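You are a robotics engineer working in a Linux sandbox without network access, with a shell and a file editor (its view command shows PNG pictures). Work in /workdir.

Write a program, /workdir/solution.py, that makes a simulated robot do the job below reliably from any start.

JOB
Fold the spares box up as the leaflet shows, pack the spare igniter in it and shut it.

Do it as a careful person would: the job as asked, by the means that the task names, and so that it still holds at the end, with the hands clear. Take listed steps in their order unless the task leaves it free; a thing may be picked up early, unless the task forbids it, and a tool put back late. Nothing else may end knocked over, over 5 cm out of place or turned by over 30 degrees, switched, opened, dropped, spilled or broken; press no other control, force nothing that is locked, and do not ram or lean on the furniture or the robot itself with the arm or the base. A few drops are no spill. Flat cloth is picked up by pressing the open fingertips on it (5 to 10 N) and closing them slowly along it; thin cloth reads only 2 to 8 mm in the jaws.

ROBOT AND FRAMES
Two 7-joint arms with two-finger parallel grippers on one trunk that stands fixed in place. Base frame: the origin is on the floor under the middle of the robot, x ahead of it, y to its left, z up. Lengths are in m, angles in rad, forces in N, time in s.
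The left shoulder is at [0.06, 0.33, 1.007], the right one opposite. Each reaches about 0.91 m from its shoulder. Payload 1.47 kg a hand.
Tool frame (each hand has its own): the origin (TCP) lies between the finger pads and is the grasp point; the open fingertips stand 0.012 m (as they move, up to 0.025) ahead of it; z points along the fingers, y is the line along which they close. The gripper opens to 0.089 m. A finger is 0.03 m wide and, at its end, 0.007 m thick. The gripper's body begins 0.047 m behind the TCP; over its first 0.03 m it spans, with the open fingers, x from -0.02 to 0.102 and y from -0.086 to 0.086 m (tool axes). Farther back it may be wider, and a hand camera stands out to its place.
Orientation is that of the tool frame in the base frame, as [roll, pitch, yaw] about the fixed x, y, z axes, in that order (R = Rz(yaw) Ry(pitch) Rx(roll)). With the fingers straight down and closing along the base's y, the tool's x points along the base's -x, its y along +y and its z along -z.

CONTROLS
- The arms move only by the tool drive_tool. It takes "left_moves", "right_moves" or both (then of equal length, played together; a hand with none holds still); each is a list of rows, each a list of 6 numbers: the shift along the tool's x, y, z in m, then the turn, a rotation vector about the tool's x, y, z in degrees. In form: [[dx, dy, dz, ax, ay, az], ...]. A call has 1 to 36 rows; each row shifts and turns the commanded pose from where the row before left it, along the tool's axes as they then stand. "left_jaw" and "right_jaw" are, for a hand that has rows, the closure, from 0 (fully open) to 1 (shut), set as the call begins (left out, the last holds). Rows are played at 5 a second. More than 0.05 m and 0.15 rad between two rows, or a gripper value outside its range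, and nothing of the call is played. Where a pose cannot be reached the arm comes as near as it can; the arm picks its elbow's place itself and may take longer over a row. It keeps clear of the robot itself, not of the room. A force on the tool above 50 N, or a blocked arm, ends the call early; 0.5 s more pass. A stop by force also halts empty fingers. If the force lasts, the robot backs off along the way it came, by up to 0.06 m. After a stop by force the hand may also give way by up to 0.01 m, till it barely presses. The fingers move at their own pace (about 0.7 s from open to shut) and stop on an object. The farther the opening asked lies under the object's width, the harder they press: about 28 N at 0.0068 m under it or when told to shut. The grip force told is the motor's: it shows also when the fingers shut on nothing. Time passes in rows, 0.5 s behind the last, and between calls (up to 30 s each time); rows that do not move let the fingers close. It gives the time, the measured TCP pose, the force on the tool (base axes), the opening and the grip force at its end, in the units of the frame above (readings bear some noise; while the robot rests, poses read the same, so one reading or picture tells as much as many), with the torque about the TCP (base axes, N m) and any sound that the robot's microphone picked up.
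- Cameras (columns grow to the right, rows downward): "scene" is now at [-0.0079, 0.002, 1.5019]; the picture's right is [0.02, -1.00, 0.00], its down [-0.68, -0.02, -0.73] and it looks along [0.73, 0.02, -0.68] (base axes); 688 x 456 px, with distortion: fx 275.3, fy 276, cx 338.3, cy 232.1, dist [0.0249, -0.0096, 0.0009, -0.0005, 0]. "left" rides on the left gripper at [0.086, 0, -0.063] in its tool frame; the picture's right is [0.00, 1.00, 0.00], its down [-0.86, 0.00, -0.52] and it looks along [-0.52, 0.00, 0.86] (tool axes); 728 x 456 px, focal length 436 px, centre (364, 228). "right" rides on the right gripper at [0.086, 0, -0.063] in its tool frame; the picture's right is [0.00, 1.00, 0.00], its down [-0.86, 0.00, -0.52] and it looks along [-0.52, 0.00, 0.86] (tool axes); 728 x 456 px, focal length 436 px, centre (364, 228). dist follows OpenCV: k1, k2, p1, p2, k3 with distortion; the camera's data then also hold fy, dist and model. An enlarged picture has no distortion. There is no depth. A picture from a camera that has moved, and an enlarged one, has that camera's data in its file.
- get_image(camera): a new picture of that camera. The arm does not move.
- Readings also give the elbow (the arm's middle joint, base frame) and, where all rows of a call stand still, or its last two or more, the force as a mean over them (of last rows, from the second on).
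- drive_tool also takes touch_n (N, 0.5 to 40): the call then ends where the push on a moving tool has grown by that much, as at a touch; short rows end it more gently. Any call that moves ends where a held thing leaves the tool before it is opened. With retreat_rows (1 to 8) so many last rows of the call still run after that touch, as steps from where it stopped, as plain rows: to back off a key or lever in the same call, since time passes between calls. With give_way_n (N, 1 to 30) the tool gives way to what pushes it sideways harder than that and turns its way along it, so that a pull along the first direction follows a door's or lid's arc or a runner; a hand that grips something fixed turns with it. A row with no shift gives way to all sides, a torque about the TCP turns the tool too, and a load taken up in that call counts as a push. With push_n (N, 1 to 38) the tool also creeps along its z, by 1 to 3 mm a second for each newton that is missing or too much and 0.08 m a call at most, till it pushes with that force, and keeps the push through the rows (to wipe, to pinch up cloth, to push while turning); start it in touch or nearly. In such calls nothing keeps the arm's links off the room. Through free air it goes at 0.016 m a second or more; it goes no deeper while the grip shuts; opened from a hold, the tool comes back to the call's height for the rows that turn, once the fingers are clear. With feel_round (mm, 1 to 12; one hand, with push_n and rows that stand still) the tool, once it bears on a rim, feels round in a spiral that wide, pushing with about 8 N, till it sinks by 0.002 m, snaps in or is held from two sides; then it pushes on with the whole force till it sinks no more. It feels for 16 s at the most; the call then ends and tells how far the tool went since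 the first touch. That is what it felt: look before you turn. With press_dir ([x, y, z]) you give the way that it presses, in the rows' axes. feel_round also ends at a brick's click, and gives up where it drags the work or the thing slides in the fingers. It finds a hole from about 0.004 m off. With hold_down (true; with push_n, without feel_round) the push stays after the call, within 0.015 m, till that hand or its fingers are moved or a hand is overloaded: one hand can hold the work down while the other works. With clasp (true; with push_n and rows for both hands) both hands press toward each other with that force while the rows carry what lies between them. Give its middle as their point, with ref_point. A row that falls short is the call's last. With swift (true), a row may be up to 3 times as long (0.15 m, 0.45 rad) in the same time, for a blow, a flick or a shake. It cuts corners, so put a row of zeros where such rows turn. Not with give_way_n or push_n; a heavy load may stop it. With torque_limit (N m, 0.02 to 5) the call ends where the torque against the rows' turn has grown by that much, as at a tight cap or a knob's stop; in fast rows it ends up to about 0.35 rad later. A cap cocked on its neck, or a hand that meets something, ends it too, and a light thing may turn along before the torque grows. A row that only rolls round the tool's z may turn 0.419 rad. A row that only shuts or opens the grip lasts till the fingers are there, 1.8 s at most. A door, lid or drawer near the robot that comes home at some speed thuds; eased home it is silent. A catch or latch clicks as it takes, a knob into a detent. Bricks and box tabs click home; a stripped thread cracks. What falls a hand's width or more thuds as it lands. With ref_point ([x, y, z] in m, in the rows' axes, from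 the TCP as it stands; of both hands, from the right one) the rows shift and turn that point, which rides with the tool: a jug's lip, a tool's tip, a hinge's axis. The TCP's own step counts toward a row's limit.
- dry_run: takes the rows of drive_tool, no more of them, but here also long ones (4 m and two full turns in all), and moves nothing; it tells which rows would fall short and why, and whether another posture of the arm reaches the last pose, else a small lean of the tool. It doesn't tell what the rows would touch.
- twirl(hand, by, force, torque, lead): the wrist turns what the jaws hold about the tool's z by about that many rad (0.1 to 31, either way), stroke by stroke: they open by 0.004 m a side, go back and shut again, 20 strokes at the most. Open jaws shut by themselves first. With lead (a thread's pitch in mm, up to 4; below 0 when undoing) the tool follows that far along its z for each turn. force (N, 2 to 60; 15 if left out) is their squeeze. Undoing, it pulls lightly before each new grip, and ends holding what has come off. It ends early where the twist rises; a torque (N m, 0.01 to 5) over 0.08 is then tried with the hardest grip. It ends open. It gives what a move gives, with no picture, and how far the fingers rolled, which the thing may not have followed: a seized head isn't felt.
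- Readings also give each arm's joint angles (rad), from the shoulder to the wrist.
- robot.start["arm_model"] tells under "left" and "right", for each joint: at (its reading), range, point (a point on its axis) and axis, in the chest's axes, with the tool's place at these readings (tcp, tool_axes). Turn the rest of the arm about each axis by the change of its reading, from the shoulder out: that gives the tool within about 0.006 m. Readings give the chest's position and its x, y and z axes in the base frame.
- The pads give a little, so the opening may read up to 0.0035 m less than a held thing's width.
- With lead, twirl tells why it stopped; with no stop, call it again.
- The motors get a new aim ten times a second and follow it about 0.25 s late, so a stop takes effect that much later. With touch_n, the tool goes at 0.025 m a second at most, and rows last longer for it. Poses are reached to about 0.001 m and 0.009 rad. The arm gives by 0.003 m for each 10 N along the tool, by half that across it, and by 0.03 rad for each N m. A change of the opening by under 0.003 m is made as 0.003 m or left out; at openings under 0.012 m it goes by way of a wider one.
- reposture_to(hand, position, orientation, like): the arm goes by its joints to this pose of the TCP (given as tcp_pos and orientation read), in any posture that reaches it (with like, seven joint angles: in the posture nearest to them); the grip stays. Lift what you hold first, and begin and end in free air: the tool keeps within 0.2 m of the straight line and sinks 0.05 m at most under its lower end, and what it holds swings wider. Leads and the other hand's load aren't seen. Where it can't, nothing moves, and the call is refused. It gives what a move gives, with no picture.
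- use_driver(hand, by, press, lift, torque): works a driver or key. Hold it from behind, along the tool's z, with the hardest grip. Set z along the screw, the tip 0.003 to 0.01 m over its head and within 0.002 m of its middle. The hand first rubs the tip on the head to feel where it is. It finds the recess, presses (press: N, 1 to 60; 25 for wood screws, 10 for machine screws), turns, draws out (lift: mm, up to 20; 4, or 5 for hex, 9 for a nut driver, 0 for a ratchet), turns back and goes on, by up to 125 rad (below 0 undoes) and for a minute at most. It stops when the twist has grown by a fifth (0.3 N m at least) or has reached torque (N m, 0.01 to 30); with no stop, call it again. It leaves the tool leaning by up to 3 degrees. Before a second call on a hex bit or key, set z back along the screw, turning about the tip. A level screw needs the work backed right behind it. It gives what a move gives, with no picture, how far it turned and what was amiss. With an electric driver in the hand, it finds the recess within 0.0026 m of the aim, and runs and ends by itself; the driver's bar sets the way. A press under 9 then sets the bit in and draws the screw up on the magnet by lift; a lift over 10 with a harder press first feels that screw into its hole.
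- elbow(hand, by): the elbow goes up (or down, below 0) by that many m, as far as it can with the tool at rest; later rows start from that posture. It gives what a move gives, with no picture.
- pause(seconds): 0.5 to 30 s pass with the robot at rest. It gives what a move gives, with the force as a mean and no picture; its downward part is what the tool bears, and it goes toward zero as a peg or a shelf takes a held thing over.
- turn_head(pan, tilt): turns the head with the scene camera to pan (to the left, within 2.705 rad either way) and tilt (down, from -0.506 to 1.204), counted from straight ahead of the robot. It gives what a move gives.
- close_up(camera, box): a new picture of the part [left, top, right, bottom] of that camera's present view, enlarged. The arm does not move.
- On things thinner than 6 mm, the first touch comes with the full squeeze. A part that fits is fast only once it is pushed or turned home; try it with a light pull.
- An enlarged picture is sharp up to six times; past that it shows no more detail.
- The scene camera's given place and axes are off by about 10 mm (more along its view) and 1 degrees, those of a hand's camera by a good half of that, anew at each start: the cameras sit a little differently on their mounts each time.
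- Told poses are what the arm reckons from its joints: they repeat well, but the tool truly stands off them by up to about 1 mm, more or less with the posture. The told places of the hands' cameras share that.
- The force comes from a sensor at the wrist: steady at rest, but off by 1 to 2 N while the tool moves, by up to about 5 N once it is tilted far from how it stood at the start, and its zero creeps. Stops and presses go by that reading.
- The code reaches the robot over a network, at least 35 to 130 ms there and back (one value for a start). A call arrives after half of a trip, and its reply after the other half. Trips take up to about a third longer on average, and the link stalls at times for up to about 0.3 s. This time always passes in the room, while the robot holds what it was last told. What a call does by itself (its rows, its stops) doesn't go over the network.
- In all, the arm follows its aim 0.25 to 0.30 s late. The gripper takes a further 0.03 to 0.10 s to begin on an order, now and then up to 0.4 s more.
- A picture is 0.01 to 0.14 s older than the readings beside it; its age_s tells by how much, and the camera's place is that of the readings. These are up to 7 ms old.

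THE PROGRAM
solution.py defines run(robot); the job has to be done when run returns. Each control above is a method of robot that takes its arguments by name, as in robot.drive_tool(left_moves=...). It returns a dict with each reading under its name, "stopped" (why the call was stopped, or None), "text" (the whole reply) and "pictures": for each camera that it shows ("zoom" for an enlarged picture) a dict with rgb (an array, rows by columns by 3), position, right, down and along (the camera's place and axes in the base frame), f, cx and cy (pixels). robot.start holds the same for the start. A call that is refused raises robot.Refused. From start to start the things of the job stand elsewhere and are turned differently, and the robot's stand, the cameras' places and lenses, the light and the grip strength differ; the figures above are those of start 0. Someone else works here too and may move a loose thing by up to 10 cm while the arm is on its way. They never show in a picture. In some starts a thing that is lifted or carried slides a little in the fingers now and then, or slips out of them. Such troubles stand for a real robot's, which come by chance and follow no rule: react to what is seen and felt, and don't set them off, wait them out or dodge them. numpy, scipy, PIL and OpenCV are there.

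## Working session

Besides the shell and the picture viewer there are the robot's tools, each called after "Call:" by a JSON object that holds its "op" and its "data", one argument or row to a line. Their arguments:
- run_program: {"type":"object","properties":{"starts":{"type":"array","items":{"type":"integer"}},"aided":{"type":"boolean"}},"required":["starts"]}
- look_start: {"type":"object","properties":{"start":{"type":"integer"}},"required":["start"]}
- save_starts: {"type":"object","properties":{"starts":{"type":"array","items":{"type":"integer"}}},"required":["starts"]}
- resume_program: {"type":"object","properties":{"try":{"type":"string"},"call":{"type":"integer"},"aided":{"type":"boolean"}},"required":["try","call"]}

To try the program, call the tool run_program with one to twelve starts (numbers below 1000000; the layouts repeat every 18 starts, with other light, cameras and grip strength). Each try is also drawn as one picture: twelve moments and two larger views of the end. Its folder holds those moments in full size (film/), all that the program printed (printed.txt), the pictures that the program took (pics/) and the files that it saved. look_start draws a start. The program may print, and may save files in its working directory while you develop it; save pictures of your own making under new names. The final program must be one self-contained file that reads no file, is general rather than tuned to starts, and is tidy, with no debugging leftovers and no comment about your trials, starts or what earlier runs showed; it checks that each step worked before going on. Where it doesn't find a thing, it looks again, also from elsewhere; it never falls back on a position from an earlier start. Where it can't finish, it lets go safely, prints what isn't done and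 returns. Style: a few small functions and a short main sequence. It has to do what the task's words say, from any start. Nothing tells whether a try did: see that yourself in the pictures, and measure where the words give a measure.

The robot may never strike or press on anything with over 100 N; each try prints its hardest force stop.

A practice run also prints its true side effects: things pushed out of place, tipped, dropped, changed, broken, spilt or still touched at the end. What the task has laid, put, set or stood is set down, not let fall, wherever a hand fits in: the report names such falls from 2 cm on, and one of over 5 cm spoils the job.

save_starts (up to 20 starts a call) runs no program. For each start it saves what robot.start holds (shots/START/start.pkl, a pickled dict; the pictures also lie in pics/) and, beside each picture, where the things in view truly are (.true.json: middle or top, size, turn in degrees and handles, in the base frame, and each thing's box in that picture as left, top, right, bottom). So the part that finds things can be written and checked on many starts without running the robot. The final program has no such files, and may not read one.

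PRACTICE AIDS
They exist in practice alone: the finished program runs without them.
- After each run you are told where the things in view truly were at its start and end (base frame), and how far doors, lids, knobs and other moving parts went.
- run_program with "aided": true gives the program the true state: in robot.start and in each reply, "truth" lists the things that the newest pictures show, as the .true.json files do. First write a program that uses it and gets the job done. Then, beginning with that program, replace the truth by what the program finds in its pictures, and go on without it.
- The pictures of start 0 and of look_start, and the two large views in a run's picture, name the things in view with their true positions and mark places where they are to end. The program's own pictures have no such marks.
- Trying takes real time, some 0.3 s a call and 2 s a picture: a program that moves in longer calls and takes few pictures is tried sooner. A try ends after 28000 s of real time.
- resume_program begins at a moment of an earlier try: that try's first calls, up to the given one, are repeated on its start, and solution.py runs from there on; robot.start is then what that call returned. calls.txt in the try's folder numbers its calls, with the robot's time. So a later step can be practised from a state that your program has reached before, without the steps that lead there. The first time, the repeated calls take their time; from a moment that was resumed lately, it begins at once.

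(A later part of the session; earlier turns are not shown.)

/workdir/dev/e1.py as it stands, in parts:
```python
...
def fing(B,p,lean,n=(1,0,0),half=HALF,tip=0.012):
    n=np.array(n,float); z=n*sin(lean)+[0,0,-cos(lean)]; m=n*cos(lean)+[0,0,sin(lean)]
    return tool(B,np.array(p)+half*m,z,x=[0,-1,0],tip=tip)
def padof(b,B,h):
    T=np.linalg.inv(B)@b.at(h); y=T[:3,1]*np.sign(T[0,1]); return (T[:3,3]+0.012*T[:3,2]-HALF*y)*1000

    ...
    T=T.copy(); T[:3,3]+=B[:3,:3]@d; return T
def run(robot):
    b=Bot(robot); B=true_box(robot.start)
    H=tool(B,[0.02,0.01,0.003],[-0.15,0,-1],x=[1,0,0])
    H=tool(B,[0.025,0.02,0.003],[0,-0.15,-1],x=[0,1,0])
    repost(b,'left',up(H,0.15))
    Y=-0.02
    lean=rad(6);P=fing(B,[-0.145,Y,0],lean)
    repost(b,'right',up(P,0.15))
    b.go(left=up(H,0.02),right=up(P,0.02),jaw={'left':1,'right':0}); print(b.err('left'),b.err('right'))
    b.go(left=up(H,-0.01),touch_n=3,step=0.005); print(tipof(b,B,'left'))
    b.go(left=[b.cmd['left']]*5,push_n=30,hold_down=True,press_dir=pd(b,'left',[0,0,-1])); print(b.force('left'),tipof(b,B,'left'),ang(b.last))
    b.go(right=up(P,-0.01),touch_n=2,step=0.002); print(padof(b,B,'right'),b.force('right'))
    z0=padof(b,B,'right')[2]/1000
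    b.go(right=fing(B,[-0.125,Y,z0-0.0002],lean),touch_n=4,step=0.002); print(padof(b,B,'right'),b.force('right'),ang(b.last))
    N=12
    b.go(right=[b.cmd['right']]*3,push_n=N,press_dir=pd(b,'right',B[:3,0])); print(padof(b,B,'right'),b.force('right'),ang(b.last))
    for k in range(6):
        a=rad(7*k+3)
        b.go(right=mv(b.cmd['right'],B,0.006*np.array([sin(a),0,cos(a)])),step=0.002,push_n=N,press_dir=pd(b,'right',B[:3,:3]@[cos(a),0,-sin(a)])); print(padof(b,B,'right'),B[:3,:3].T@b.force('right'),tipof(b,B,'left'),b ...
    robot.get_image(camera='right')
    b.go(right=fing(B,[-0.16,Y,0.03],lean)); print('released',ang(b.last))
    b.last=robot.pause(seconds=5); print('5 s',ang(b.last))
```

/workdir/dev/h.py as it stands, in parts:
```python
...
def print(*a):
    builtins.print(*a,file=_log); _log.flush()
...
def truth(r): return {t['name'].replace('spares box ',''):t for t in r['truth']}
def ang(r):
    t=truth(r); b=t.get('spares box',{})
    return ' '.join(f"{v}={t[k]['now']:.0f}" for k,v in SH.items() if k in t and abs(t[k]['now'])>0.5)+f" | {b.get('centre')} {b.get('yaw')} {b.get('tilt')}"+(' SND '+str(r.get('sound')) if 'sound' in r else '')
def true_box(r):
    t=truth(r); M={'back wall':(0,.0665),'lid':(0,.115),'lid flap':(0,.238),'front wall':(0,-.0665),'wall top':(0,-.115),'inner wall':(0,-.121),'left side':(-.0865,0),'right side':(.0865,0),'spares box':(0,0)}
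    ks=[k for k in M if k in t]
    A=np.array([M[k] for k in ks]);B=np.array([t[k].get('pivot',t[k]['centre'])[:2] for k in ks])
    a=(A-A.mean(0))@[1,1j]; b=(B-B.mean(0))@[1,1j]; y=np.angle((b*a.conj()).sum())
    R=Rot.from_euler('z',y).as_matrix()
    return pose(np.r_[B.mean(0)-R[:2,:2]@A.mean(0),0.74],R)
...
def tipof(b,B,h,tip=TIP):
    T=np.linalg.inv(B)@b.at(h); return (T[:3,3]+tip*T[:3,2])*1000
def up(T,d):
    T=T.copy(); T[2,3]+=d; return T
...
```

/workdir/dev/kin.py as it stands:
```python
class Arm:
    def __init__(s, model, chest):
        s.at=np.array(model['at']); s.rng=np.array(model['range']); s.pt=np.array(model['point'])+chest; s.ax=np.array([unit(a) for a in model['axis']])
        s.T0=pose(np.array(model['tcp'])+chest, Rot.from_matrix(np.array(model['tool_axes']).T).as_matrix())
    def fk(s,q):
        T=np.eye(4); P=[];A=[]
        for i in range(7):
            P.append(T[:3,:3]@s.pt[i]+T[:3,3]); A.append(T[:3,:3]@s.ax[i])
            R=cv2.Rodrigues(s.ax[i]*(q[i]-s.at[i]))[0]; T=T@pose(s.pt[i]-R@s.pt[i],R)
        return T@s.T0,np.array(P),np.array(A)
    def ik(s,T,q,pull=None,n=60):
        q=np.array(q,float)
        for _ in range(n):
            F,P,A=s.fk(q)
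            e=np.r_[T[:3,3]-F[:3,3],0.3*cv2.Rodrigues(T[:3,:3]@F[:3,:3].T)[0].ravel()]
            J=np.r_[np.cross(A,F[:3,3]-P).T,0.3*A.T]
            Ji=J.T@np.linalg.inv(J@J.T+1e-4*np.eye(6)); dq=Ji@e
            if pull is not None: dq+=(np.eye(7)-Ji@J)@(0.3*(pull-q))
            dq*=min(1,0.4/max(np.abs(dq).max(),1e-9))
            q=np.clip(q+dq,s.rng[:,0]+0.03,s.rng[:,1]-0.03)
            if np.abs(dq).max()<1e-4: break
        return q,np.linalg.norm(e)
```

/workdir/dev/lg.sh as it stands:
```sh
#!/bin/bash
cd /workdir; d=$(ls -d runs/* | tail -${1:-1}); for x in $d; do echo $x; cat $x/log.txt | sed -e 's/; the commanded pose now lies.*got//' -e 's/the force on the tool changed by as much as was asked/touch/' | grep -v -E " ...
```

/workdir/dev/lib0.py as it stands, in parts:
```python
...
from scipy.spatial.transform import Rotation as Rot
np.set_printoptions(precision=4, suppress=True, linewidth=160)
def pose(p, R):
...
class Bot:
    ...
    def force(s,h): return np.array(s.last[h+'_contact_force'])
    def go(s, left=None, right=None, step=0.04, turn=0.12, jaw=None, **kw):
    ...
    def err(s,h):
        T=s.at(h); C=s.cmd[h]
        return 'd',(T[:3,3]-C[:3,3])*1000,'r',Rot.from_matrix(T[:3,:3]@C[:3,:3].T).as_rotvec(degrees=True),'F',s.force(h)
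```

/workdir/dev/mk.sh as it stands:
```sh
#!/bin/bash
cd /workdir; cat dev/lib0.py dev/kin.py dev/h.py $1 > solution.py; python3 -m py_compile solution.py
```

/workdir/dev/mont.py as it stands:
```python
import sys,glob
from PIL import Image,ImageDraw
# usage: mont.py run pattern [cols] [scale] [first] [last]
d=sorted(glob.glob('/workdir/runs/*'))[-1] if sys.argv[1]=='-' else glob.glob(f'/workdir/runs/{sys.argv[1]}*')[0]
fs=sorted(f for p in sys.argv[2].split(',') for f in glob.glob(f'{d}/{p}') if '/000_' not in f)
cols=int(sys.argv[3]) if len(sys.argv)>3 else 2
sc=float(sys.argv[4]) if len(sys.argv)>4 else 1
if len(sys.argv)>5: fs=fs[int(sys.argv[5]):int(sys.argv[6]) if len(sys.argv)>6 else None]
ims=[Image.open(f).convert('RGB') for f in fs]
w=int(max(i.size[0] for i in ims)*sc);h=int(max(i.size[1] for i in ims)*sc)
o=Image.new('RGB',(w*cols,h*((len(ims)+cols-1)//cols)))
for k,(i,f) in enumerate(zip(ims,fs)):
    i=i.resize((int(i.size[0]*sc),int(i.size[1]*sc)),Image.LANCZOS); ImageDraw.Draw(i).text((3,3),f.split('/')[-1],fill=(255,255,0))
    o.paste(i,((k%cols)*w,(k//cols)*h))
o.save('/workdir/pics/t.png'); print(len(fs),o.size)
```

```bash
cd /workdir; dev/lg.sh
```

```text
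runs/010_start8
repost left [ 0.6219  0.2837 -0.3435  1.8661  0.2755  0.9486  1.9522] [0.628, 0.284, -0.349, 1.864, 0.278, 0.949, 1.95] ('d', array([ 0.4138, -0.4945,  0.3766]), 'r', array([-0.0538, -0.0478, -0.1442]), 'F', array([0.1, 0.2, 0.9]))
repost right [ 0.9838  0.3226 -0.2164  1.8374  0.0195  0.8989  2.0981] [1.018, 0.328, -0.255, 1.829, 0.035, 0.909, 2.089] ('d', array([0.2473, 0.377 , 0.6247]), 'r', array([-0.1815,  0.2579, -0.0583]), 'F', array([ 0.4, -0.1,  0.1]))
('d', array([0.4138, 0.7055, 0.0766]), 'r', array([ 0.0712, -0.0753,  0.1507]), 'F', array([0.7, 0.2, 1. ])) ('d', array([0.6473, 0.177 , 0.8247]), 'r', array([-0.0292,  0.1183,  0.0566]), 'F', array([0.3, 0.4, 0.2]))
STOP stopped in row 6 (left hand): touch
[25.308  19.3458  4.4733]
STOP stopped in row 4 (left hand): the force on the tool passed its limit at 50 N (the readings are from after the stop); the commanded pose is now the measured one
[-0.5  0.2  1.7] [26.9136 18.5771  4.3554]  | [0.563, 0.109, 0.741] 14.0 0
STOP stopped in row 12 (right hand): touch
[-145.1801  -20.3434    0.6589] [0.1 0.  0.3]
[-125.4624  -20.1925    0.7589] [-0.6  0.2  0. ]  | [0.569, 0.111, 0.742] 14.0 0
[-110.2297  -20.6536    0.9589] [-0.3 -0.2  0.2]  | [0.583, 0.118, 0.741] 16.0 0
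[-96.1306 -20.5471   5.7019] [ 0.0718  0.2913 -0.1   ] [27.5703 18.2154  4.3556] [-0.1  0.1  0.5]  | [0.587, 0.119, 0.741] 16.0 0
[-80.0177 -20.4963   8.916 ] [ 0.0971 -0.0239 -0.1   ] [27.7884 18.2646  4.3556] [-0.2  0.4  0.6]  | [0.587, 0.119, 0.741] 16.0 0
[-71.8608 -20.1839   8.5301] [-2.2292 -0.6862 -1.9   ] [28.2295 18.774   5.566 ] [2.4 1.4 2.4]  | [0.587, 0.119, 0.741] 16.0 0
[-66.8606 -19.3347  10.0447] [-7.9536 -0.5103 -2.2   ] [31.3676 19.7021  6.7816] [8.  2.5 2.2]  | [0.587, 0.119, 0.741] 16.0 0
[-62.3593 -18.8666  11.7311] [-12.1964  -1.0088  -2.6   ] [34.0909 20.2408  8.5981] [12.   4.   2.9]  | [0.587, 0.119, 0.741] 16.0 0
[-58.3542 -18.0736  12.733 ] [-16.3674  -1.2161  -3.1   ] [35.7232 21.2596 10.1132] [15.9  5.4  3.2]  | [0.587, 0.119, 0.741] 16.0 0
released  | [0.587, 0.119, 0.741] 16.0 0
5 s  | [0.587, 0.12, 0.741] 16.0 0
```

```bash
cd /workdir; cat >> dev/h.py <<'E'
def mv(T,B,d):
    T=T.copy(); T[:3,3]+=B[:3,:3]@np.array(d,float); return T
def press(b,h,N):
    b.go(**{h:up(b.cmd[h],-0.04)},touch_n=3,step=0.004)
    assert b.last['stopped']
    for i in range(4):
        f=b.force(h)[2]
        if f>0.85*N: break
        b.go(**{h:up(b.cmd[h],-(N-f)*0.00025)},step=0.002); assert not b.last['stopped']
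        print('press',b.force(h),b.err(h)[1])
E
python3 - <<'E'
s=open('dev/e1.py').read()
a=s.index("    b.go(left=up(H,-0.01)"); c=s.index("    b.go(right=up(P,-0.01)")
s=s[:a]+"    press(b,'left',30); print(tipof(b,B,'left'),ang(b.last))\n"+s[c:]
s=s.replace("    N=12\n","    N=10\n    assert b.last['stopped']\n")
s=s.replace("for k in range(6):\n","for k in range(6):\n        if b.force('right')@B[:3,0]>-2: break\n")
open('dev/e1.py','w').write(s)
E
dev/mk.sh dev/e1.py
```

```text
(no output)
```

Call:
{"op": "run_program", "data": {
  "starts": [0],
  "aided": true
}}

```text
start 0: the program ran to its end; ended at 27 s after 14 calls; force stops 0; side effects: spares is still touched; picture: runs/011_start0/film.png
truly, at the start (base frame, m): spares box middle [0.573, 0.169, 0.741], turned 28.0 degrees; spare igniter middle [0.673, -0.118, 0.756], turned 15.0 degrees; spares box inside top [0.573, 0.17, 0.743], turned 28.0 degrees; spares box lid flap middle [0.454, 0.397, 0.741], turned to 0.0 degrees (shut 90.0, open 0.0)
truly, at the end (base frame, m): spares box middle [0.585, 0.176, 0.741], turned 29.0 degrees; spares box inside top [0.584, 0.177, 0.743], turned 29.0 degrees; spares box left side middle [0.488, 0.123, 0.741], turned to 0.0 degrees (shut 90.0, open 0.0); spares box back wall middle [0.542, 0.255, 0.741], turned to 0.0 degrees (shut 90.0, open 0.0); spares box left front ear middle [0.533, 0.042, 0.742], turned to 0.0 degrees (shut 90.0, open 0.0); spares box right side middle [0.682, 0.229, 0.742], turned to 0.1 degrees (shut 90.0, open 0.0); spares box front wall middle [0.629, 0.096, 0.742], turned to 0.0 degrees (shut 90.0, open 0.0); spares box left back ear middle [0.445, 0.202, 0.742], turned to 0.1 degrees (shut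 90.0, open 0.0); spares box right back ear middle [0.639, 0.308, 0.742], turned to 0.1 degrees (shut 90.0, open 0.0); spares box lid middle [0.501, 0.33, 0.741], turned to -0.0 degrees (shut 90.0, open 0.0); spares box right lid wing middle [0.587, 0.381, 0.742], turned to 0.0 degrees (shut 90.0, open 0.0); spares box left lid wing middle [0.412, 0.285, 0.742], turned to 0.0 degrees (shut 90.0, open 0.0); spares box lid flap middle [0.462, 0.401, 0.741], turned to -0.0 degrees (shut 90.0, open 0.0); leaflet middle [0.895, 0.171, 0.873], turned -99.0 degrees
truly, parts that move: spares box lid flap turns from 90 (shut) to 0 (open) degrees: 0 at the start, 0 to 0 on the way, -0 at the end; spares box back wall turns from 90 (shut) to 0 (open) degrees: -0 at the start, -0 to 0.1 on the way, 0 at the end; spares box right side turns from 90 (shut) to 0 (open) degrees: 0 at the start, 0 to 0.1 on the way, 0.1 at the end; spares box right back ear turns from 90 (shut) to 0 (open) degrees: 0 at the start, 0 to 0.1 on the way, 0.1 at the end; spares box front wall turns from 90 (shut) to 0 (open) degrees: -0 at the start, -0 to -0 on the way, 0 at the end; spares box left side turns from 90 (shut) to 0 (open) degrees: 0 at the start, 0 to 0.1 on the way, 0 at the end; spares box wall top turns from 90 (shut) to 0 (open) degrees: -0 at the start, -0 to -0 on the way, -0 at the end; spares box right front ear turns from 90 (shut) to 0 (open) degrees: -0 at the start, -0 to -0 on the way, 0 at the end
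```

```bash
cd /workdir; dev/lg.sh
```

```text
runs/011_start0
repost left [ 0.5671  0.2326 -0.3918  1.9421  0.262   0.9076  2.0836] [0.546, 0.234, -0.367, 1.937, 0.25, 0.911, 2.094] ('d', array([ 0.0114, -0.84  , -0.1234]), 'r', array([ 0.258 ,  0.2355, -0.0457]), 'F', array([ 0.2,  0.3, -0.1]))
repost right [ 0.9911  0.4647 -0.2342  1.6349  0.0898  0.9545  1.8293] [0.977, 0.466, -0.216, 1.632, 0.08, 0.956, 1.84] ('d', array([-0.1175,  0.6062,  0.2247]), 'r', array([-0.0034,  0.0065, -0.0557]), 'F', array([ 0. , -0.1,  0. ]))
('d', array([-0.1886, -0.24  ,  0.2766]), 'r', array([ 0.1044,  0.2833, -0.1771]), 'F', array([ 0.1, -0.2, -0.2])) ('d', array([ 0.5825, -0.0938,  1.1247]), 'r', array([ 0.0984,  0.0592, -0.113 ]), 'F', array([-0.1,  0. ,  0.5]))
STOP stopped in row 7 (left hand): touch
press [-4.4  1.2 12.9] [ 0.8  -0.1   6.55]
press [-7.8  1.6 20.2] [ 1.3   -0.2   10.725]
press [-8.7  1.8 23.7] [ 1.3   -0.3   13.375]
press [-10.6   2.   27.3] [ 1.5  -0.4  14.85]
[26.5491 19.2724  3.5624]  | [0.575, 0.168, 0.741] 28.0 0
STOP stopped in row 12 (right hand): touch
[-145.35    -19.1815    1.216 ] [-0.3  0.   0.3]
STOP stopped in row 10 (right hand): touch
[-131.7352  -20.9528    1.216 ] [ 0.  -0.4  0.3]  | [0.576, 0.169, 0.741] 28.0 0
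[-120.4077  -20.1519    0.916 ] [-1.2 -0.4  1.4]  | [0.585, 0.176, 0.742] 29.0 0
released  | [0.585, 0.176, 0.741] 29.0 0
5 s  | [0.585, 0.176, 0.741] 29.0 0
```

```bash
cd /workdir; cat >> dev/h.py <<'E'
def press(b,h,N,bias=(0,0,0),tol=0.12):
    b.go(**{h:up(b.cmd[h],-0.04)},touch_n=3,step=0.004)
    assert b.last['stopped']
    want=np.array([0,0,N])-np.array(bias)
    for i in range(6):
        d=want-b.force(h)
        if np.linalg.norm(d)<tol*N: break
        b.go(**{h:mv(b.cmd[h],np.eye(4),-d*[0.0003,0.0003,0.0004])},step=0.003); assert not b.last['stopped']
        print('press',b.force(h),b.err(h)[1])
E
python3 - <<'E'
s=open('dev/e1.py').read()
a=s.index("    press(b,'left'")
s=s[:a]+'''    press(b,'left',25,-3*B[:3,0]); print(tipof(b,B,'left'),ang(b.last))
    def st(): print(padof(b,B,'right'),B[:3,:3].T@b.force('right'),tipof(b,B,'left'),B[:3,:3].T@b.force('left'),ang(b.last))
    b.go(right=up(P,-0.01),touch_n=2,step=0.002); st()
    z0=padof(b,B,'right')[2]/1000
    b.go(right=fing(B,[-0.125,Y,z0-0.0005],lean),touch_n=4,step=0.002); st()
    assert b.last['stopped']
    x0=padof(b,B,'right')[0]/1000
    for i in range(4):
        b.go(right=mv(b.cmd['right'],B,[0.002,0,-0.0003])); st()
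        if b.force('right')@B[:3,0]<-9: break
    C=b.cmd['right']; r=0.048-0.004
    for a in range(5,46,5):
        a=rad(a)
        b.go(right=mv(C,B,[r*(1-cos(a)),0,(r+0.003)*sin(a)]),step=0.002); st()
    robot.get_image(camera='right')
    b.go(right=fing(B,[-0.16,Y,0.03],lean)); print('released',ang(b.last))
    b.last=robot.pause(seconds=5); print('5 s',ang(b.last))
'''
open('dev/e1.py','w').write(s)
E
dev/mk.sh dev/e1.py
```

```text
(no output)
```

Call:
{"op": "run_program", "data": {
  "starts": [0],
  "aided": true
}}

```text
start 0: the program ran to its end; ended at 40 s after 28 calls; force stops 0; side effects: spares is still touched; picture: runs/012_start0/film.png
truly, at the start (base frame, m): spares box middle [0.573, 0.169, 0.741], turned 28.0 degrees; spare igniter middle [0.673, -0.118, 0.756], turned 15.0 degrees; spares box inside top [0.573, 0.17, 0.743], turned 28.0 degrees; spares box lid flap middle [0.454, 0.397, 0.741], turned to 0.0 degrees (shut 90.0, open 0.0)
truly, at the end (base frame, m): spares box middle [0.575, 0.168, 0.741], turned 28.0 degrees; spares box inside top [0.574, 0.17, 0.743], turned 28.0 degrees; spares box left side middle [0.476, 0.117, 0.742], turned to 0.1 degrees (shut 90.0, open 0.0); spares box back wall middle [0.533, 0.249, 0.741], turned to 0.0 degrees (shut 90.0, open 0.0); spares box left front ear middle [0.519, 0.035, 0.742], turned to -0.0 degrees (shut 90.0, open 0.0); spares box right side middle [0.673, 0.22, 0.742], turned to 0.1 degrees (shut 90.0, open 0.0); spares box right back ear middle [0.631, 0.299, 0.742], turned to 0.1 degrees (shut 90.0, open 0.0); spares box left back ear middle [0.435, 0.197, 0.742], turned to 0.1 degrees (shut 90.0, open 0.0); spares box front wall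 middle [0.617, 0.088, 0.741], turned to -0.0 degrees (shut 90.0, open 0.0); spares box lid middle [0.493, 0.325, 0.741], turned to -0.0 degrees (shut 90.0, open 0.0); spares box inner wall middle [0.642, 0.04, 0.741], turned to 0.0 degrees (shut 90.0, open 0.0); spares box right lid wing middle [0.58, 0.373, 0.742], turned to 0.0 degrees (shut 90.0, open 0.0); spares box left lid wing middle [0.403, 0.281, 0.742], turned to 0.0 degrees (shut 90.0, open 0.0); spares box lid flap middle [0.456, 0.396, 0.741], turned to 0.0 degrees (shut 90.0, open 0.0); leaflet middle [0.895, 0.171, 0.873], turned -99.0 degrees
truly, parts that move: spares box lid flap turns from 90 (shut) to 0 (open) degrees: 0 at the start, 0 to 0 on the way, 0 at the end; spares box back wall turns from 90 (shut) to 0 (open) degrees: -0 at the start, -0 to 0.1 on the way, 0 at the end; spares box right side turns from 90 (shut) to 0 (open) degrees: 0 at the start, 0 to 0.1 on the way, 0.1 at the end; spares box right back ear turns from 90 (shut) to 0 (open) degrees: 0 at the start, 0 to 0.1 on the way, 0.1 at the end; spares box front wall turns from 90 (shut) to 0 (open) degrees: -0 at the start, -0 to -0 on the way, -0 at the end; spares box left side turns from 90 (shut) to 0 (open) degrees: 0 at the start, 0 to 0.1 on the way, 0.1 at the end; spares box wall top turns from 90 (shut) to 0 (open) degrees: -0 at the start, -0 to -0 on the way, -0 at the end; spares box right front ear turns from 90 (shut) to 0 (open) degrees: -0 at the start, -0 to -0 on the way, -0 at the end
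```

```bash
cd /workdir; dev/lg.sh
```

```text
runs/012_start0
repost left [ 0.5671  0.2326 -0.3918  1.9421  0.262   0.9076  2.0836] [0.555, 0.234, -0.377, 1.937, 0.253, 0.911, 2.094] ('d', array([ 0.7114, -0.64  ,  0.2766]), 'r', array([0.1823, 0.1325, 0.0199]), 'F', array([0.7, 0.6, 0.3]))
repost right [ 0.9911  0.4647 -0.2342  1.6349  0.0898  0.9545  1.8293] [0.983, 0.463, -0.222, 1.637, 0.079, 0.949, 1.834] ('d', array([-0.3175,  0.3062, -0.0753]), 'r', array([ 0.0008, -0.2497,  0.1164]), 'F', array([ 0. , -0.2,  0. ]))
('d', array([0.5114, 0.76  , 0.7766]), 'r', array([ 0.1393, -0.157 ,  0.2272]), 'F', array([0.5, 0. , 0.4])) ('d', array([0.4825, 0.2062, 0.2247]), 'r', array([ 0.0496, -0.0952,  0.1734]), 'F', array([-0.3,  0.1,  0.5]))
STOP stopped in row 7 (left hand): touch
press [-6.3  1.3 16.6] [ 1.2988 -0.1454  8.92  ]
press [-4.3  1.5 21.2] [ 3.8876 -0.1208 12.18  ]
press [-2.1  1.1 21.4] [ 5.8764 -0.1561 13.8   ]
press [-1.9  1.3 24.3] [ 7.2052 -0.0715 15.24  ]
press [-0.2  1.2 23.4] [ 8.474  -0.0469 15.52  ]
press [ 2.2  0.8 22.2] [ 9.2328  0.0077 16.16  ]
[25.6654 19.9848  3.6162]  | [0.574, 0.168, 0.741] 28.0 0
STOP stopped in row 12 (right hand): touch
[-144.5735  -19.7645    0.9444] [-0.2663  0.1382  0.3   ] [25.2604 20.1688  4.4149] [-1.0549  1.2236  3.9   ]  | [0.574, 0.168, 0.741] 28.0 0
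STOP stopped in row 3 (right hand): touch
[-143.2354  -20.0084    0.8444] [-0.2236  0.0034  0.3   ] [25.6654 19.9848  4.4162] [-0.2236  0.0034  1.2   ]  | [0.574, 0.168, 0.741] 28.0 0
[-141.562   -19.5423    0.9301] [-1.8347 -0.0617  2.8   ] [25.5766 20.0308  4.4162] [-0.4011  0.0955  1.    ]  | [0.574, 0.168, 0.741] 28.0 0
[-139.7245  -20.0197    0.816 ] [-1.7819  0.4742  3.2   ] [25.5766 20.0308  4.4162] [-0.5325  0.2764  1.    ]  | [0.574, 0.168, 0.741] 28.0 0
[-137.8437  -19.8693    0.916 ] [-1.8706  0.5203  3.5   ] [25.5766 20.0308  4.4162] [-0.355   0.1843  0.9   ]  | [0.574, 0.168, 0.741] 28.0 0
[-136.0419  -19.7647    0.9019] [-2.0976  0.3001  3.5   ] [25.5766 20.0308  4.4162] [-0.355   0.1843  0.9   ]  | [0.574, 0.168, 0.741] 28.0 0
[-134.8443  -20.3174    3.8586] [-0.2696 -0.0854  0.1   ] [25.6654 19.9848  4.4162] [-0.2663  0.1382  1.    ]  | [0.574, 0.168, 0.741] 28.0 0
[-134.8868  -20.2682    7.8586] [-0.2236  0.0034 -0.1   ] [25.6654 19.9848  4.4162] [-0.3123  0.0494  0.9   ]  | [0.574, 0.168, 0.741] 28.0 0
[-133.9765  -19.9695   11.3444] [-0.3123  0.0494  0.    ] [25.6654 19.9848  4.4162] [-0.4898  0.1416  1.    ]  | [0.574, 0.168, 0.741] 28.0 0
[-133.0521  -20.2065   15.5586] [0.  0.  0.1] [25.6654 19.9848  4.4162] [-0.2663  0.1382  1.    ]  | [0.574, 0.168, 0.741] 28.0 0
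[-131.244   -19.6977   19.4444] [-0.2236  0.0034  0.2   ] [25.6654 19.9848  4.4162] [-0.2663  0.1382  1.    ]  | [0.574, 0.168, 0.741] 28.0 0
[-129.4264  -20.6682   22.9444] [-0.0888  0.0461  0.1   ] [25.6654 19.9848  4.4162] [-0.2663  0.1382  1.    ]  | [0.574, 0.168, 0.741] 28.0 0
[-127.729   -20.0671   26.3586] [-0.1314  0.1809  0.1   ] [25.6654 19.9848  4.4162] [-0.2663  0.1382  1.1   ]  | [0.574, 0.168, 0.741] 28.0 0
[-125.4379  -20.1471   29.6444] [-0.0888  0.0461  0.1   ] [25.6654 19.9848  4.4162] [-0.2663  0.1382  1.    ]  | [0.574, 0.168, 0.741] 28.0 0
[-122.4392  -20.0135   33.1444] [-0.0854  0.2696 -0.1   ] [25.6654 19.9848  4.4162] [-0.2663  0.1382  1.    ]  | [0.574, 0.168, 0.741] 28.0 0
released  | [0.575, 0.168, 0.741] 28.0 0
5 s  | [0.575, 0.168, 0.741] 28.0 0
```

```bash
cd /workdir; python3 - <<'E'
s=open('dev/e1.py').read()
a=s.index("    press(b,'left'"); c=s.index("    C=b.cmd['right']")
s=s[:a]+'''    def st(): print(padof(b,B,'right'),B[:3,:3].T@b.force('right'),tipof(b,B,'left'),B[:3,:3].T@b.force('left'),ang(b.last))
    b.go(right=up(P,-0.01),touch_n=2,step=0.002); st()
    z0=padof(b,B,'right')[2]/1000
    press(b,'left',25,-2*B[:3,0],0.2); st()
    b.go(right=fing(B,[-0.135,Y,z0-0.0005],lean),step=0.003); st()
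    for i in range(8):
        b.go(right=mv(b.cmd['right'],B,[0.002,0,-0.0001])); st()
        if b.force('right')@B[:3,0]<-10: break
'''+s[c:]
open('dev/e1.py','w').write(s)
E
dev/mk.sh dev/e1.py
```

```text
(no output)
```

Call:
{"op": "run_program", "data": {
  "starts": [0],
  "aided": true
}}

```text
start 0: the program ran to its end; ended at 40 s after 26 calls; force stops 0; side effects: spares is still touched; picture: runs/013_start0/film.png
truly, at the start (base frame, m): spares box middle [0.573, 0.169, 0.741], turned 28.0 degrees; spare igniter middle [0.673, -0.118, 0.756], turned 15.0 degrees; spares box inside top [0.573, 0.17, 0.743], turned 28.0 degrees; spares box lid flap middle [0.454, 0.397, 0.741], turned to 0.0 degrees (shut 90.0, open 0.0)
truly, at the end (base frame, m): spares box middle [0.576, 0.169, 0.741], turned 28.0 degrees; spares box inside top [0.575, 0.17, 0.743], turned 28.0 degrees; spares box left side middle [0.478, 0.117, 0.742], turned to 0.5 degrees (shut 90.0, open 0.0); spares box back wall middle [0.533, 0.249, 0.741], turned to 0.1 degrees (shut 90.0, open 0.0); spares box left front ear middle [0.521, 0.035, 0.742], turned to -0.0 degrees (shut 90.0, open 0.0); spares box right side middle [0.674, 0.22, 0.742], turned to 0.1 degrees (shut 90.0, open 0.0); spares box right back ear middle [0.631, 0.3, 0.742], turned to 0.1 degrees (shut 90.0, open 0.0); spares box left back ear middle [0.436, 0.197, 0.742], turned to 0.1 degrees (shut 90.0, open 0.0); spares box front wall middle [0.618, 0.088, 0.742], turned to -0.0 degrees (shut 90.0, open 0.0); spares box lid middle [0.493, 0.324, 0.742], turned to -0.1 degrees (shut 90.0, open 0.0); spares box inner wall middle [0.644, 0.04, 0.742], turned to -0.0 degrees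 (shut 90.0, open 0.0); spares box right lid wing middle [0.58, 0.374, 0.742], turned to -0.0 degrees (shut 90.0, open 0.0); spares box left lid wing middle [0.404, 0.28, 0.742], turned to -0.0 degrees (shut 90.0, open 0.0); spares box lid flap middle [0.455, 0.396, 0.742], turned to -0.0 degrees (shut 90.0, open 0.0); leaflet middle [0.895, 0.171, 0.873], turned -99.0 degrees
truly, parts that move: spares box lid flap turns from 90 (shut) to 0 (open) degrees: 0 at the start, 0 to 0 on the way, -0 at the end; spares box back wall turns from 90 (shut) to 0 (open) degrees: -0 at the start, -0 to 0.1 on the way, 0.1 at the end; spares box right side turns from 90 (shut) to 0 (open) degrees: 0 at the start, 0 to 0.1 on the way, 0.1 at the end; spares box right back ear turns from 90 (shut) to 0 (open) degrees: 0 at the start, 0 to 0.1 on the way, 0.1 at the end; spares box front wall turns from 90 (shut) to 0 (open) degrees: -0 at the start, -0 to -0 on the way, -0 at the end; spares box left side turns from 90 (shut) to 0 (open) degrees: 0 at the start, 0 to 13 on the way, 0.5 at the end; spares box wall top turns from 90 (shut) to 0 (open) degrees: -0 at the start, -0 to -0 on the way, -0 at the end; spares box right front ear turns from 90 (shut) to 0 (open) degrees: -0 at the start, -0 to -0 on the way, -0 at the end
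```

```bash
cd /workdir; sed -i 's/precision=4/precision=2/' dev/lib0.py; dev/lg.sh | tail -n +5 | sed -E 's/([0-9]\.[0-9])[0-9]+ /\1 /g; s/([0-9]\.[0-9])[0-9]+\]/\1]/g; s/  +/ /g'
```

```text
STOP stopped in row 12 (right hand): touch
[-144.4 -20.2 0.8] [-0.2 -0.0 0.6 ] [25.3 20.4 23.5] [-0.0 0.3 0.1 ] | [0.573, 0.169, 0.7] 28.0 0
STOP stopped in row 7 (left hand): touch
press [-6.2 1.1 16.8] [ 0.9 -0.1 9.2 ]
press [-5.3 1.2 20.8] [ 3.3 -0.2 12.4 ]
press [-3.5 1.3 22.5] [ 5.3 -0.3 14.2 ]
press [-0.9 1.1 22.4] [ 6.7 -0.4 15.2 ]
[-144.7 -20.2 0.8] [-0.2 0.0 0.1 ] [26.0 20.3 3.7] [-0.2 1.3 22.4 ] | [0.575, 0.168, 0.7] 28.0 0
[-135.0 -20.2 0.9] [-1.6 0.1 2.2 ] [26.0 20.3 3.7] [-0.3 1.5 22.5 ] | [0.575, 0.168, 0.7] 28.0 0
[-133.2 -20.0 0.9] [-1.2 0.1 2.3 ] [26.0 20.3 3.7] [-0.4 1.4 22.7 ] | [0.575, 0.168, 0.7] 28.0 0
[-133.0 -20.0 0.9] [-3.3 -0.0 3.1 ] [26.0 20.3 3.7] [-0.2 1.3 22.4 ] | [0.575, 0.168, 0.7] 28.0 0
[-132.8 -20.1 0.8 ] [-7.8 -0.9 3.9 ] [26.0 20.3 3.7] [-0.1 1.4 22.6 ] | [0.575, 0.168, 0.7] 28.0 0
[-132.6 -20.0 0.9] [-10.0 -0.9 5. ] [26.1 20.3 3.7] [ 0.0 1.3 22.1 ] | [0.575, 0.168, 0.7] 28.0 0
[-132.5 -20.0 1.1] [-8.5 -1.3 0.1 ] [26.2 20.3 3.7] [ 0.1 1.2 22.1 ] | [0.575, 0.168, 0.7] 28.0 0
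[-131.8 -20.2 4.6 ] [-8.1 -0.9 -0.5 ] [26.5 20.3 3.7] [ 0.5 1.2 22. ] LS=4 | [0.575, 0.169, 0.7] 28.0 0
[-131.3 -20.5 8.1] [-7.7 -0.8 -1.1 ] [26.7 20.3 3.7 ] [ 0.9 1.1 21.8 ] LS=9 | [0.575, 0.169, 0.7] 28.0 0
[-130.3 -20.5 11.6] [-7.6 -0.5 -1.7 ] [26.8 20.2 3.7 ] [ 1.1 0.9 21.7 ] LS=13 | [0.575, 0.169, 0.7] 28.0 0
[-123.3 -18.8 19.2] [-0.2 0.2 0. ] [26.9 20.1 3.7 ] [ 1.1 0.8 21.9 ] | [0.576, 0.169, 0.7] 28.0 0
[-120.9 -20.2 24.2] [-0.0 -0.0 0.1 ] [26.9 20.1 3.7 ] [ 1.2 0.6 21.7 ] | [0.576, 0.169, 0.7] 28.0 0
[-118.9 -20.1 27.4] [-0.1 0.0 0.1 ] [26.9 20.1 3.7 ] [ 1.1 0.8 21.9 ] | [0.576, 0.169, 0.7] 28.0 0
[-116.8 -20.2 30.4] [-0.4 0.0 -0.1 ] [26.9 20.1 3.7 ] [ 0.9 0.9 21.9 ] | [0.576, 0.169, 0.7] 28.0 0
[-114.3 -19.9 33.6] [-0.0 0.1 0. ] [26.9 20.1 3.7 ] [ 1.0 0.7 21.8 ] | [0.576, 0.169, 0.7] 28.0 0
released | [0.576, 0.169, 0.7] 28.0 0
5 s | [0.576, 0.169, 0.7] 28.0 0
```

```bash
cd /workdir; python3 - <<'E'
s=open('dev/e1.py').read()
c=s.index("    C=b.cmd['right']")
s=s[:c]+'''    C=b.cmd['right']; r=0.048
    for a in range(5,41,5):
        a=rad(a); e=min(a/rad(15),1)*0.003
        b.go(right=mv(C,B,[r*(1-cos(a))+e,0,r*sin(a)+0.002]),step=0.002); st()
    robot.get_image(camera='right')
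    b.go(right=mv(b.cmd['right'],B,[-0.03,0,-0.012]),step=0.005); print('released',ang(b.last))
    b.last=robot.pause(seconds=5); print('5 s',ang(b.last))
    def arc(a,r=0.036): a=rad(a); return [-0.0855-r*cos(a)-0.0015*sin(a),Y,0.0015+r*sin(a)-0.0015*cos(a)]
    def cf(p): return fing(B,p,rad(40),half=-0.006,tip=0.025)
    b.go(right=cf([-0.17,Y,0.05]))
    b.go(right=cf([-0.17,Y,0.05]),jaw={'right':1}); b.go(right=cf([-0.16,Y,0.010])); b.go(right=cf([-0.135,Y,0.010])); st()
    for top in (60,90,105,120,135,150):
        b.go(right=[cf(arc(a)) for a in list(range(20,top-9,10))+[top]],step=0.01); print(top,B[:3,:3].T@b.force('right'),ang(b.last))
        b.go(right=[cf(arc(a)) for a in list(range(top,20,-15))+[20]],step=0.01); print('released',top,ang(b.last))
        b.last=robot.pause(seconds=5); print('5 s',ang(b.last))
    b.last=robot.pause(seconds=30); print('35 s',ang(b.last))
    robot.get_image(camera='right')
    robot.get_image(camera='left')
'''
open('dev/e1.py','w').write(s)
E
dev/mk.sh dev/e1.py
```

```text
(no output)
```

Call:
{"op": "run_program", "data": {
  "starts": [0],
  "aided": true
}}

```text
start 0: the program ran to its end; ended at 141 s after 51 calls; force stops 0; side effects: spares is still touched; picture: runs/014_start0/film.png
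truly, at the start (base frame, m): spares box middle [0.573, 0.169, 0.741], turned 28.0 degrees; spare igniter middle [0.673, -0.118, 0.756], turned 15.0 degrees; spares box inside top [0.573, 0.17, 0.743], turned 28.0 degrees; spares box lid flap middle [0.454, 0.397, 0.741], turned to 0.0 degrees (shut 90.0, open 0.0)
truly, at the end (base frame, m): spares box middle [0.579, 0.17, 0.741], turned 29.0 degrees; spare igniter middle [0.673, -0.118, 0.756], turned 15.0 degrees; spares box inside top [0.578, 0.172, 0.743], turned 29.0 degrees; spares box left side middle [0.496, 0.125, 0.764], turned to 70.7 degrees (shut 90.0, open 0.0); spares box back wall middle [0.535, 0.25, 0.742], turned to 0.2 degrees (shut 90.0, open 0.0); spares box left front ear middle [0.54, 0.043, 0.764], turned to -0.7 degrees (shut 90.0, open 0.0); spares box right side middle [0.676, 0.223, 0.742], turned to 0.1 degrees (shut 90.0, open 0.0); spares box right back ear middle [0.632, 0.302, 0.742], turned to 0.2 degrees (shut 90.0, open 0.0); spares box left back ear middle [0.452, 0.204, 0.764], turned to -0.8 degrees (shut 90.0, open 0.0); spares box front wall middle [0.622, 0.09, 0.742], turned to 0.0 degrees (shut 90.0, open 0.0); spares box wall top middle [0.635, 0.066, 0.742], turned to -0.0 degrees (shut 90.0, open 0.0); spares box right front ear middle [0.72, 0.142, 0.742], turned to -0.0 degrees (shut 90.0, open 0.0); spares box lid middle [0.494, 0.325, 0.742], turned to -0.2 degrees (shut 90.0, open 0.0); spares box inner wall middle [0.648, 0.043, 0.742], turned to -0.0 degrees (shut 90.0, open 0.0); spares box right lid wing middle [0.58, 0.375, 0.742], turned to -0.0 degrees (shut 90.0, open 0.0); spares box left lid wing middle [0.405, 0.279, 0.742], turned to -0.0 degrees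 (shut 90.0, open 0.0)
truly, parts that move: spares box lid flap turns from 90 (shut) to 0 (open) degrees: 0 at the start, 0 to 0 on the way, 0 at the end; spares box back wall turns from 90 (shut) to 0 (open) degrees: -0 at the start, -0 to 0.2 on the way, 0.2 at the end; spares box right side turns from 90 (shut) to 0 (open) degrees: 0 at the start, 0 to 0.1 on the way, 0.1 at the end; spares box right back ear turns from 90 (shut) to 0 (open) degrees: 0 at the start, 0 to 0.2 on the way, 0.2 at the end; spares box front wall turns from 90 (shut) to 0 (open) degrees: -0 at the start, -0 to -0 on the way, 0 at the end; spares box left side turns from 90 (shut) to 0 (open) degrees: 0 at the start, 0 to 138.1 on the way, 70.7 at the end; spares box right front ear turns from 90 (shut) to 0 (open) degrees: -0 at the start, -0 to -0 on the way, -0 at the end; spares box wall top turns from 90 (shut) to 0 (open) degrees: -0 at the start, -0 to -0 on the way, -0 at the end
```

```bash
cd /workdir; dev/lg.sh | tail -n +16 | sed -E 's/  +/ /g';  python3 dev/mont.py - 'pics/*.png' 3 0.6
```

```text
[-132.66 -19.24 0.73] [-6.14 -0.53 5.5 ] [25.71 19.66 3.88] [-0.46 2.15 23.8 ] | [0.575, 0.168, 0.741] 28.0 0
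[-132.61 -19.28 0.65] [-9.31 -0.13 5.8 ] [25.71 19.66 3.88] [-0.37 2.11 23.8 ] | [0.575, 0.168, 0.741] 28.0 0
[-132.43 -19.33 0.74] [-13.07 -0.88 8.2 ] [25.84 19.7 3.88] [ 0.3 2.1 23.1] | [0.575, 0.169, 0.741] 28.0 0
[-130.95 -20.19 1.03] [-10.03 -0.88 0.1 ] [27.24 19.86 3.39] [ 1.32 1.68 23. ] | [0.576, 0.169, 0.741] 28.0 0
[-129.52 -20.58 4.83] [-10.81 -1.72 -0.3 ] [27.78 19.72 3.69] [ 2.57 1.48 22.3 ] LS=5 | [0.577, 0.169, 0.741] 28.0 0
[-127.65 -21.14 8.63] [-10.94 -1.76 -0.5 ] [28.97 19.7 3.59] [ 3.73 1.11 21.9 ] LS=9 | [0.578, 0.17, 0.741] 28.0 0
[-126.52 -21.1 12.32] [-11.65 -1.39 -0.6 ] [29.1 19.74 3.59] [ 4. 0.97 21.4 ] LS=14 | [0.578, 0.17, 0.741] 28.0 0
[-125.02 -21.39 16.93] [-11.38 -1.53 0.1 ] [29.24 19.79 3.59] [ 4.4 0.87 21.2 ] LS=20 | [0.579, 0.17, 0.741] 28.0 0
[-122.62 -21.52 22.18] [-11.57 -1.88 1.6 ] [29.42 19.78 3.6 ] [ 4.62 0.87 21.2 ] LS=26 | [0.579, 0.17, 0.741] 28.0 0
[-119.6 -21.04 26.76] [-12.33 -2.27 3.7 ] [29.51 19.73 3.6 ] [ 4.71 0.82 21.1 ] LS=33 | [0.579, 0.17, 0.741] 28.0 0
[-115.84 -21.05 31.93] [-10.63 -2.25 4.4 ] [29.56 19.82 3.6 ] [ 4.67 0.96 21.1 ] LS=41 | [0.579, 0.17, 0.741] 28.0 0
released LS=16 | [0.579, 0.17, 0.741] 28.0 0
5 s LS=16 | [0.579, 0.17, 0.741] 28.0 0
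[-181.07 -20.35 -13.19] [-0.52 0.95 1.1 ] [29.24 19.79 3.59] [ 4.18 1.1 21.2 ] LS=16 | [0.579, 0.17, 0.741] 28.0 0
60 [-7.82 0.79 3.5 ] LS=51 | [0.579, 0.17, 0.741] 28.0 0
released 60 LS=23 | [0.579, 0.17, 0.741] 29.0 0
5 s LS=22 | [0.579, 0.17, 0.741] 29.0 0
90 [-4.86 1.06 6. ] LS=81 | [0.579, 0.17, 0.741] 29.0 0
released 90 LS=26 | [0.579, 0.17, 0.741] 29.0 0
5 s LS=26 | [0.579, 0.171, 0.741] 29.0 0
105 [-3.34 1.17 4.9 ] LS=95 | [0.579, 0.171, 0.741] 29.0 0
released 105 LS=30 | [0.579, 0.171, 0.741] 29.0 0
5 s LS=29 | [0.579, 0.171, 0.741] 29.0 0
120 [-3.34 0.95 3.5 ] LS=109 | [0.579, 0.171, 0.741] 29.0 0
released 120 LS=54 | [0.579, 0.171, 0.741] 29.0 0
5 s LS=54 | [0.579, 0.17, 0.741] 29.0 0
135 [-2.35 1.11 4. ] LS=126 | [0.579, 0.17, 0.741] 29.0 0
released 135 LS=64 | [0.579, 0.17, 0.741] 29.0 0
5 s LS=64 | [0.579, 0.17, 0.741] 29.0 0
150 [-7.02 -0.07 9.7 ] lbe=-6 lfe=-6 LS=138 | [0.579, 0.17, 0.741] 29.0 0
released 150 lbe=-1 lfe=-1 LS=71 | [0.579, 0.17, 0.741] 29.0 0
5 s lbe=-1 lfe=-1 LS=71 | [0.579, 0.17, 0.741] 29.0 0
35 s lbe=-1 lfe=-1 LS=71 | [0.579, 0.17, 0.741] 29.0 0
3 (1308, 273)
```

View /workdir/pics/t.png

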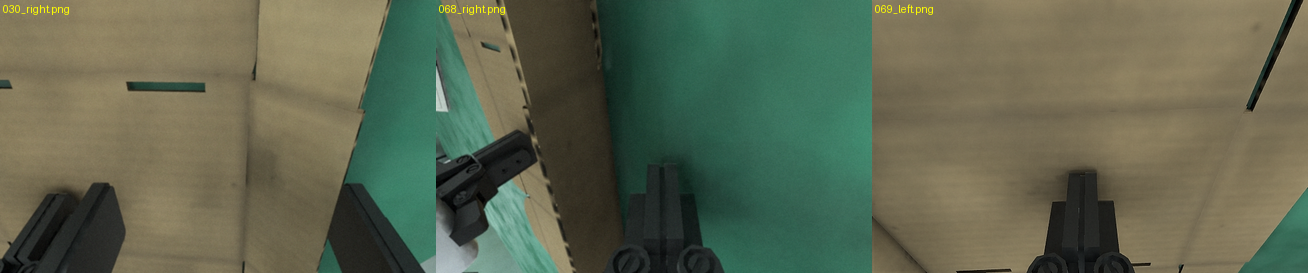

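```bash
cd /workdir; sed -n 20,32p runs/014_start0/calls.txt
```

```text
20 30.2 s drive_tool
21 31.4 s drive_tool
22 32.7 s drive_tool
23 33.9 s drive_tool
24 34.1 s get_image
25 36.1 s drive_tool
26 41.8 s pause
27 43.7 s drive_tool
28 45.1 s drive_tool
29 46.2 s drive_tool
30 47.2 s drive_tool
31 49.0 s drive_tool
32 50.5 s drive_tool
```

```bash
cd /workdir; python3 - <<'E'
s=open('dev/e1.py').read()
c=s.index("def run")
s=s[:c]+'''
def run(robot):
    b=Bot(robot); B=true_box(robot.start); Y=-0.035; print(B)
    def arc(a,r=0.038): a=rad(a); return [-0.0865-r*cos(a)-0.0015*sin(a),Y,0.0015+r*sin(a)-0.0015*cos(a)]
    def cf(p,l=45): return fing(B,p,rad(l),half=-0.006,tip=0.025)
    def st(w):
        F=-B[:3,:3].T@b.force('right'); a=rad(truth(b.last)['left side']['now'])
        print(w,'Ft %.1f Fr %.1f'%(F[0]*sin(a)+F[2]*cos(a),F[0]*cos(a)-F[2]*sin(a)),ang(b.last))
    b.go(right=cf([-0.17,Y,0.05]))
    b.go(right=cf([-0.17,Y,0.05]),jaw={'right':1}); b.go(right=cf([-0.16,Y,0.010])); b.go(right=cf([-0.135,Y,0.010]))
    def P(a): return cf(arc(a),np.interp(a,[0,80,120],[45,45,30]))
    b.go(right=[P(a) for a in (15,25,35,45,55)],step=0.01); st(55)
    prev=55
    for a in (75,95,75,55,40,55,75,95,115,130,110,90,70,50,130,145,155,165,175,180,183):
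        b.go(right=[P(x) for x in np.linspace(prev,a,int(abs(a-prev)/10)+2)[1:]],step=0.01); st(a); prev=a
        if np.linalg.norm(b.force('right'))>25: break
    robot.get_image(camera='right')
    b.last=robot.pause(seconds=10); st('10 s')
    for a in (160,140,120,100,80,60):
        b.go(right=[P(x) for x in np.linspace(prev,a,int(abs(a-prev)/10)+2)[1:]],step=0.01); st(a); prev=a
    b.last=robot.pause(seconds=30); print('35 s',ang(b.last))
    robot.get_image(camera='right')
'''
open('dev/e1.py','w').write(s)
E
dev/mk.sh dev/e1.py
```

```text
(no output)
```

Call:
{"op": "resume_program", "data": {
  "try": "014_start0",
  "call": 26,
  "aided": true
}}

```text
start 0: the program ran to its end; ended at 124 s after 35 calls; force stops 0; side effects: spares is still touched; picture: runs/015_start0/film.png
truly, at the start (base frame, m): spares box middle [0.573, 0.169, 0.741], turned 28.0 degrees; spare igniter middle [0.673, -0.118, 0.756], turned 15.0 degrees; spares box inside top [0.573, 0.17, 0.743], turned 28.0 degrees; spares box lid flap middle [0.454, 0.397, 0.741], turned to 0.0 degrees (shut 90.0, open 0.0)
truly, at the end (base frame, m): spares box middle [0.58, 0.171, 0.741], turned 29.0 degrees; spare igniter middle [0.673, -0.118, 0.756], turned 15.0 degrees; spares box inside top [0.579, 0.172, 0.743], turned 29.0 degrees; spares box left front ear middle [0.529, 0.047, 0.768], turned to -45.0 degrees (shut 90.0, open 0.0); spares box left side middle [0.506, 0.13, 0.766], turned to 96.0 degrees (shut 90.0, open 0.0); spares box back wall middle [0.535, 0.25, 0.741], turned to 0.2 degrees (shut 90.0, open 0.0); spares box right side middle [0.676, 0.225, 0.742], turned to 0.1 degrees (shut 90.0, open 0.0); spares box right back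 ear middle [0.632, 0.303, 0.742], turned to 0.1 degrees (shut 90.0, open 0.0); spares box front wall middle [0.624, 0.092, 0.742], turned to -0.0 degrees (shut 90.0, open 0.0); spares box left back ear middle [0.45, 0.192, 0.767], turned to -45.0 degrees (shut 90.0, open 0.0); spares box wall top middle [0.637, 0.068, 0.742], turned to -0.0 degrees (shut 90.0, open 0.0); spares box right front ear middle [0.721, 0.144, 0.742], turned to -0.0 degrees (shut 90.0, open 0.0); spares box lid middle [0.494, 0.325, 0.742], turned to -0.2 degrees (shut 90.0, open 0.0); spares box inner wall middle [0.65, 0.044, 0.742], turned to -0.0 degrees (shut 90.0, open 0.0); spares box right lid wing middle [0.579, 0.376, 0.742], turned to -0.0 degrees (shut 90.0, open 0.0); spares box left lid wing middle [0.405, 0.278, 0.742], turned to -0.0 degrees (shut 90.0, open 0.0)
truly, parts that move: spares box lid flap turns from 90 (shut) to 0 (open) degrees: 0 at the start, 0 to 0 on the way, 0 at the end; spares box back wall turns from 90 (shut) to 0 (open) degrees: -0 at the start, -0 to 0.2 on the way, 0.2 at the end; spares box right side turns from 90 (shut) to 0 (open) degrees: 0 at the start, 0 to 0.1 on the way, 0.1 at the end; spares box right back ear turns from 90 (shut) to 0 (open) degrees: 0 at the start, 0 to 0.1 on the way, 0.1 at the end; spares box front wall turns from 90 (shut) to 0 (open) degrees: -0 at the start, -0 to -0 on the way, -0 at the end; spares box left side turns from 90 (shut) to 0 (open) degrees: 0 at the start, 0 to 160.9 on the way, 96 at the end; spares box right front ear turns from 90 (shut) to 0 (open) degrees: -0 at the start, -0 to -0 on the way, -0 at the end; spares box wall top turns from 90 (shut) to 0 (open) degrees: -0 at the start, -0 to -0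 on the way, -0 at the end
```

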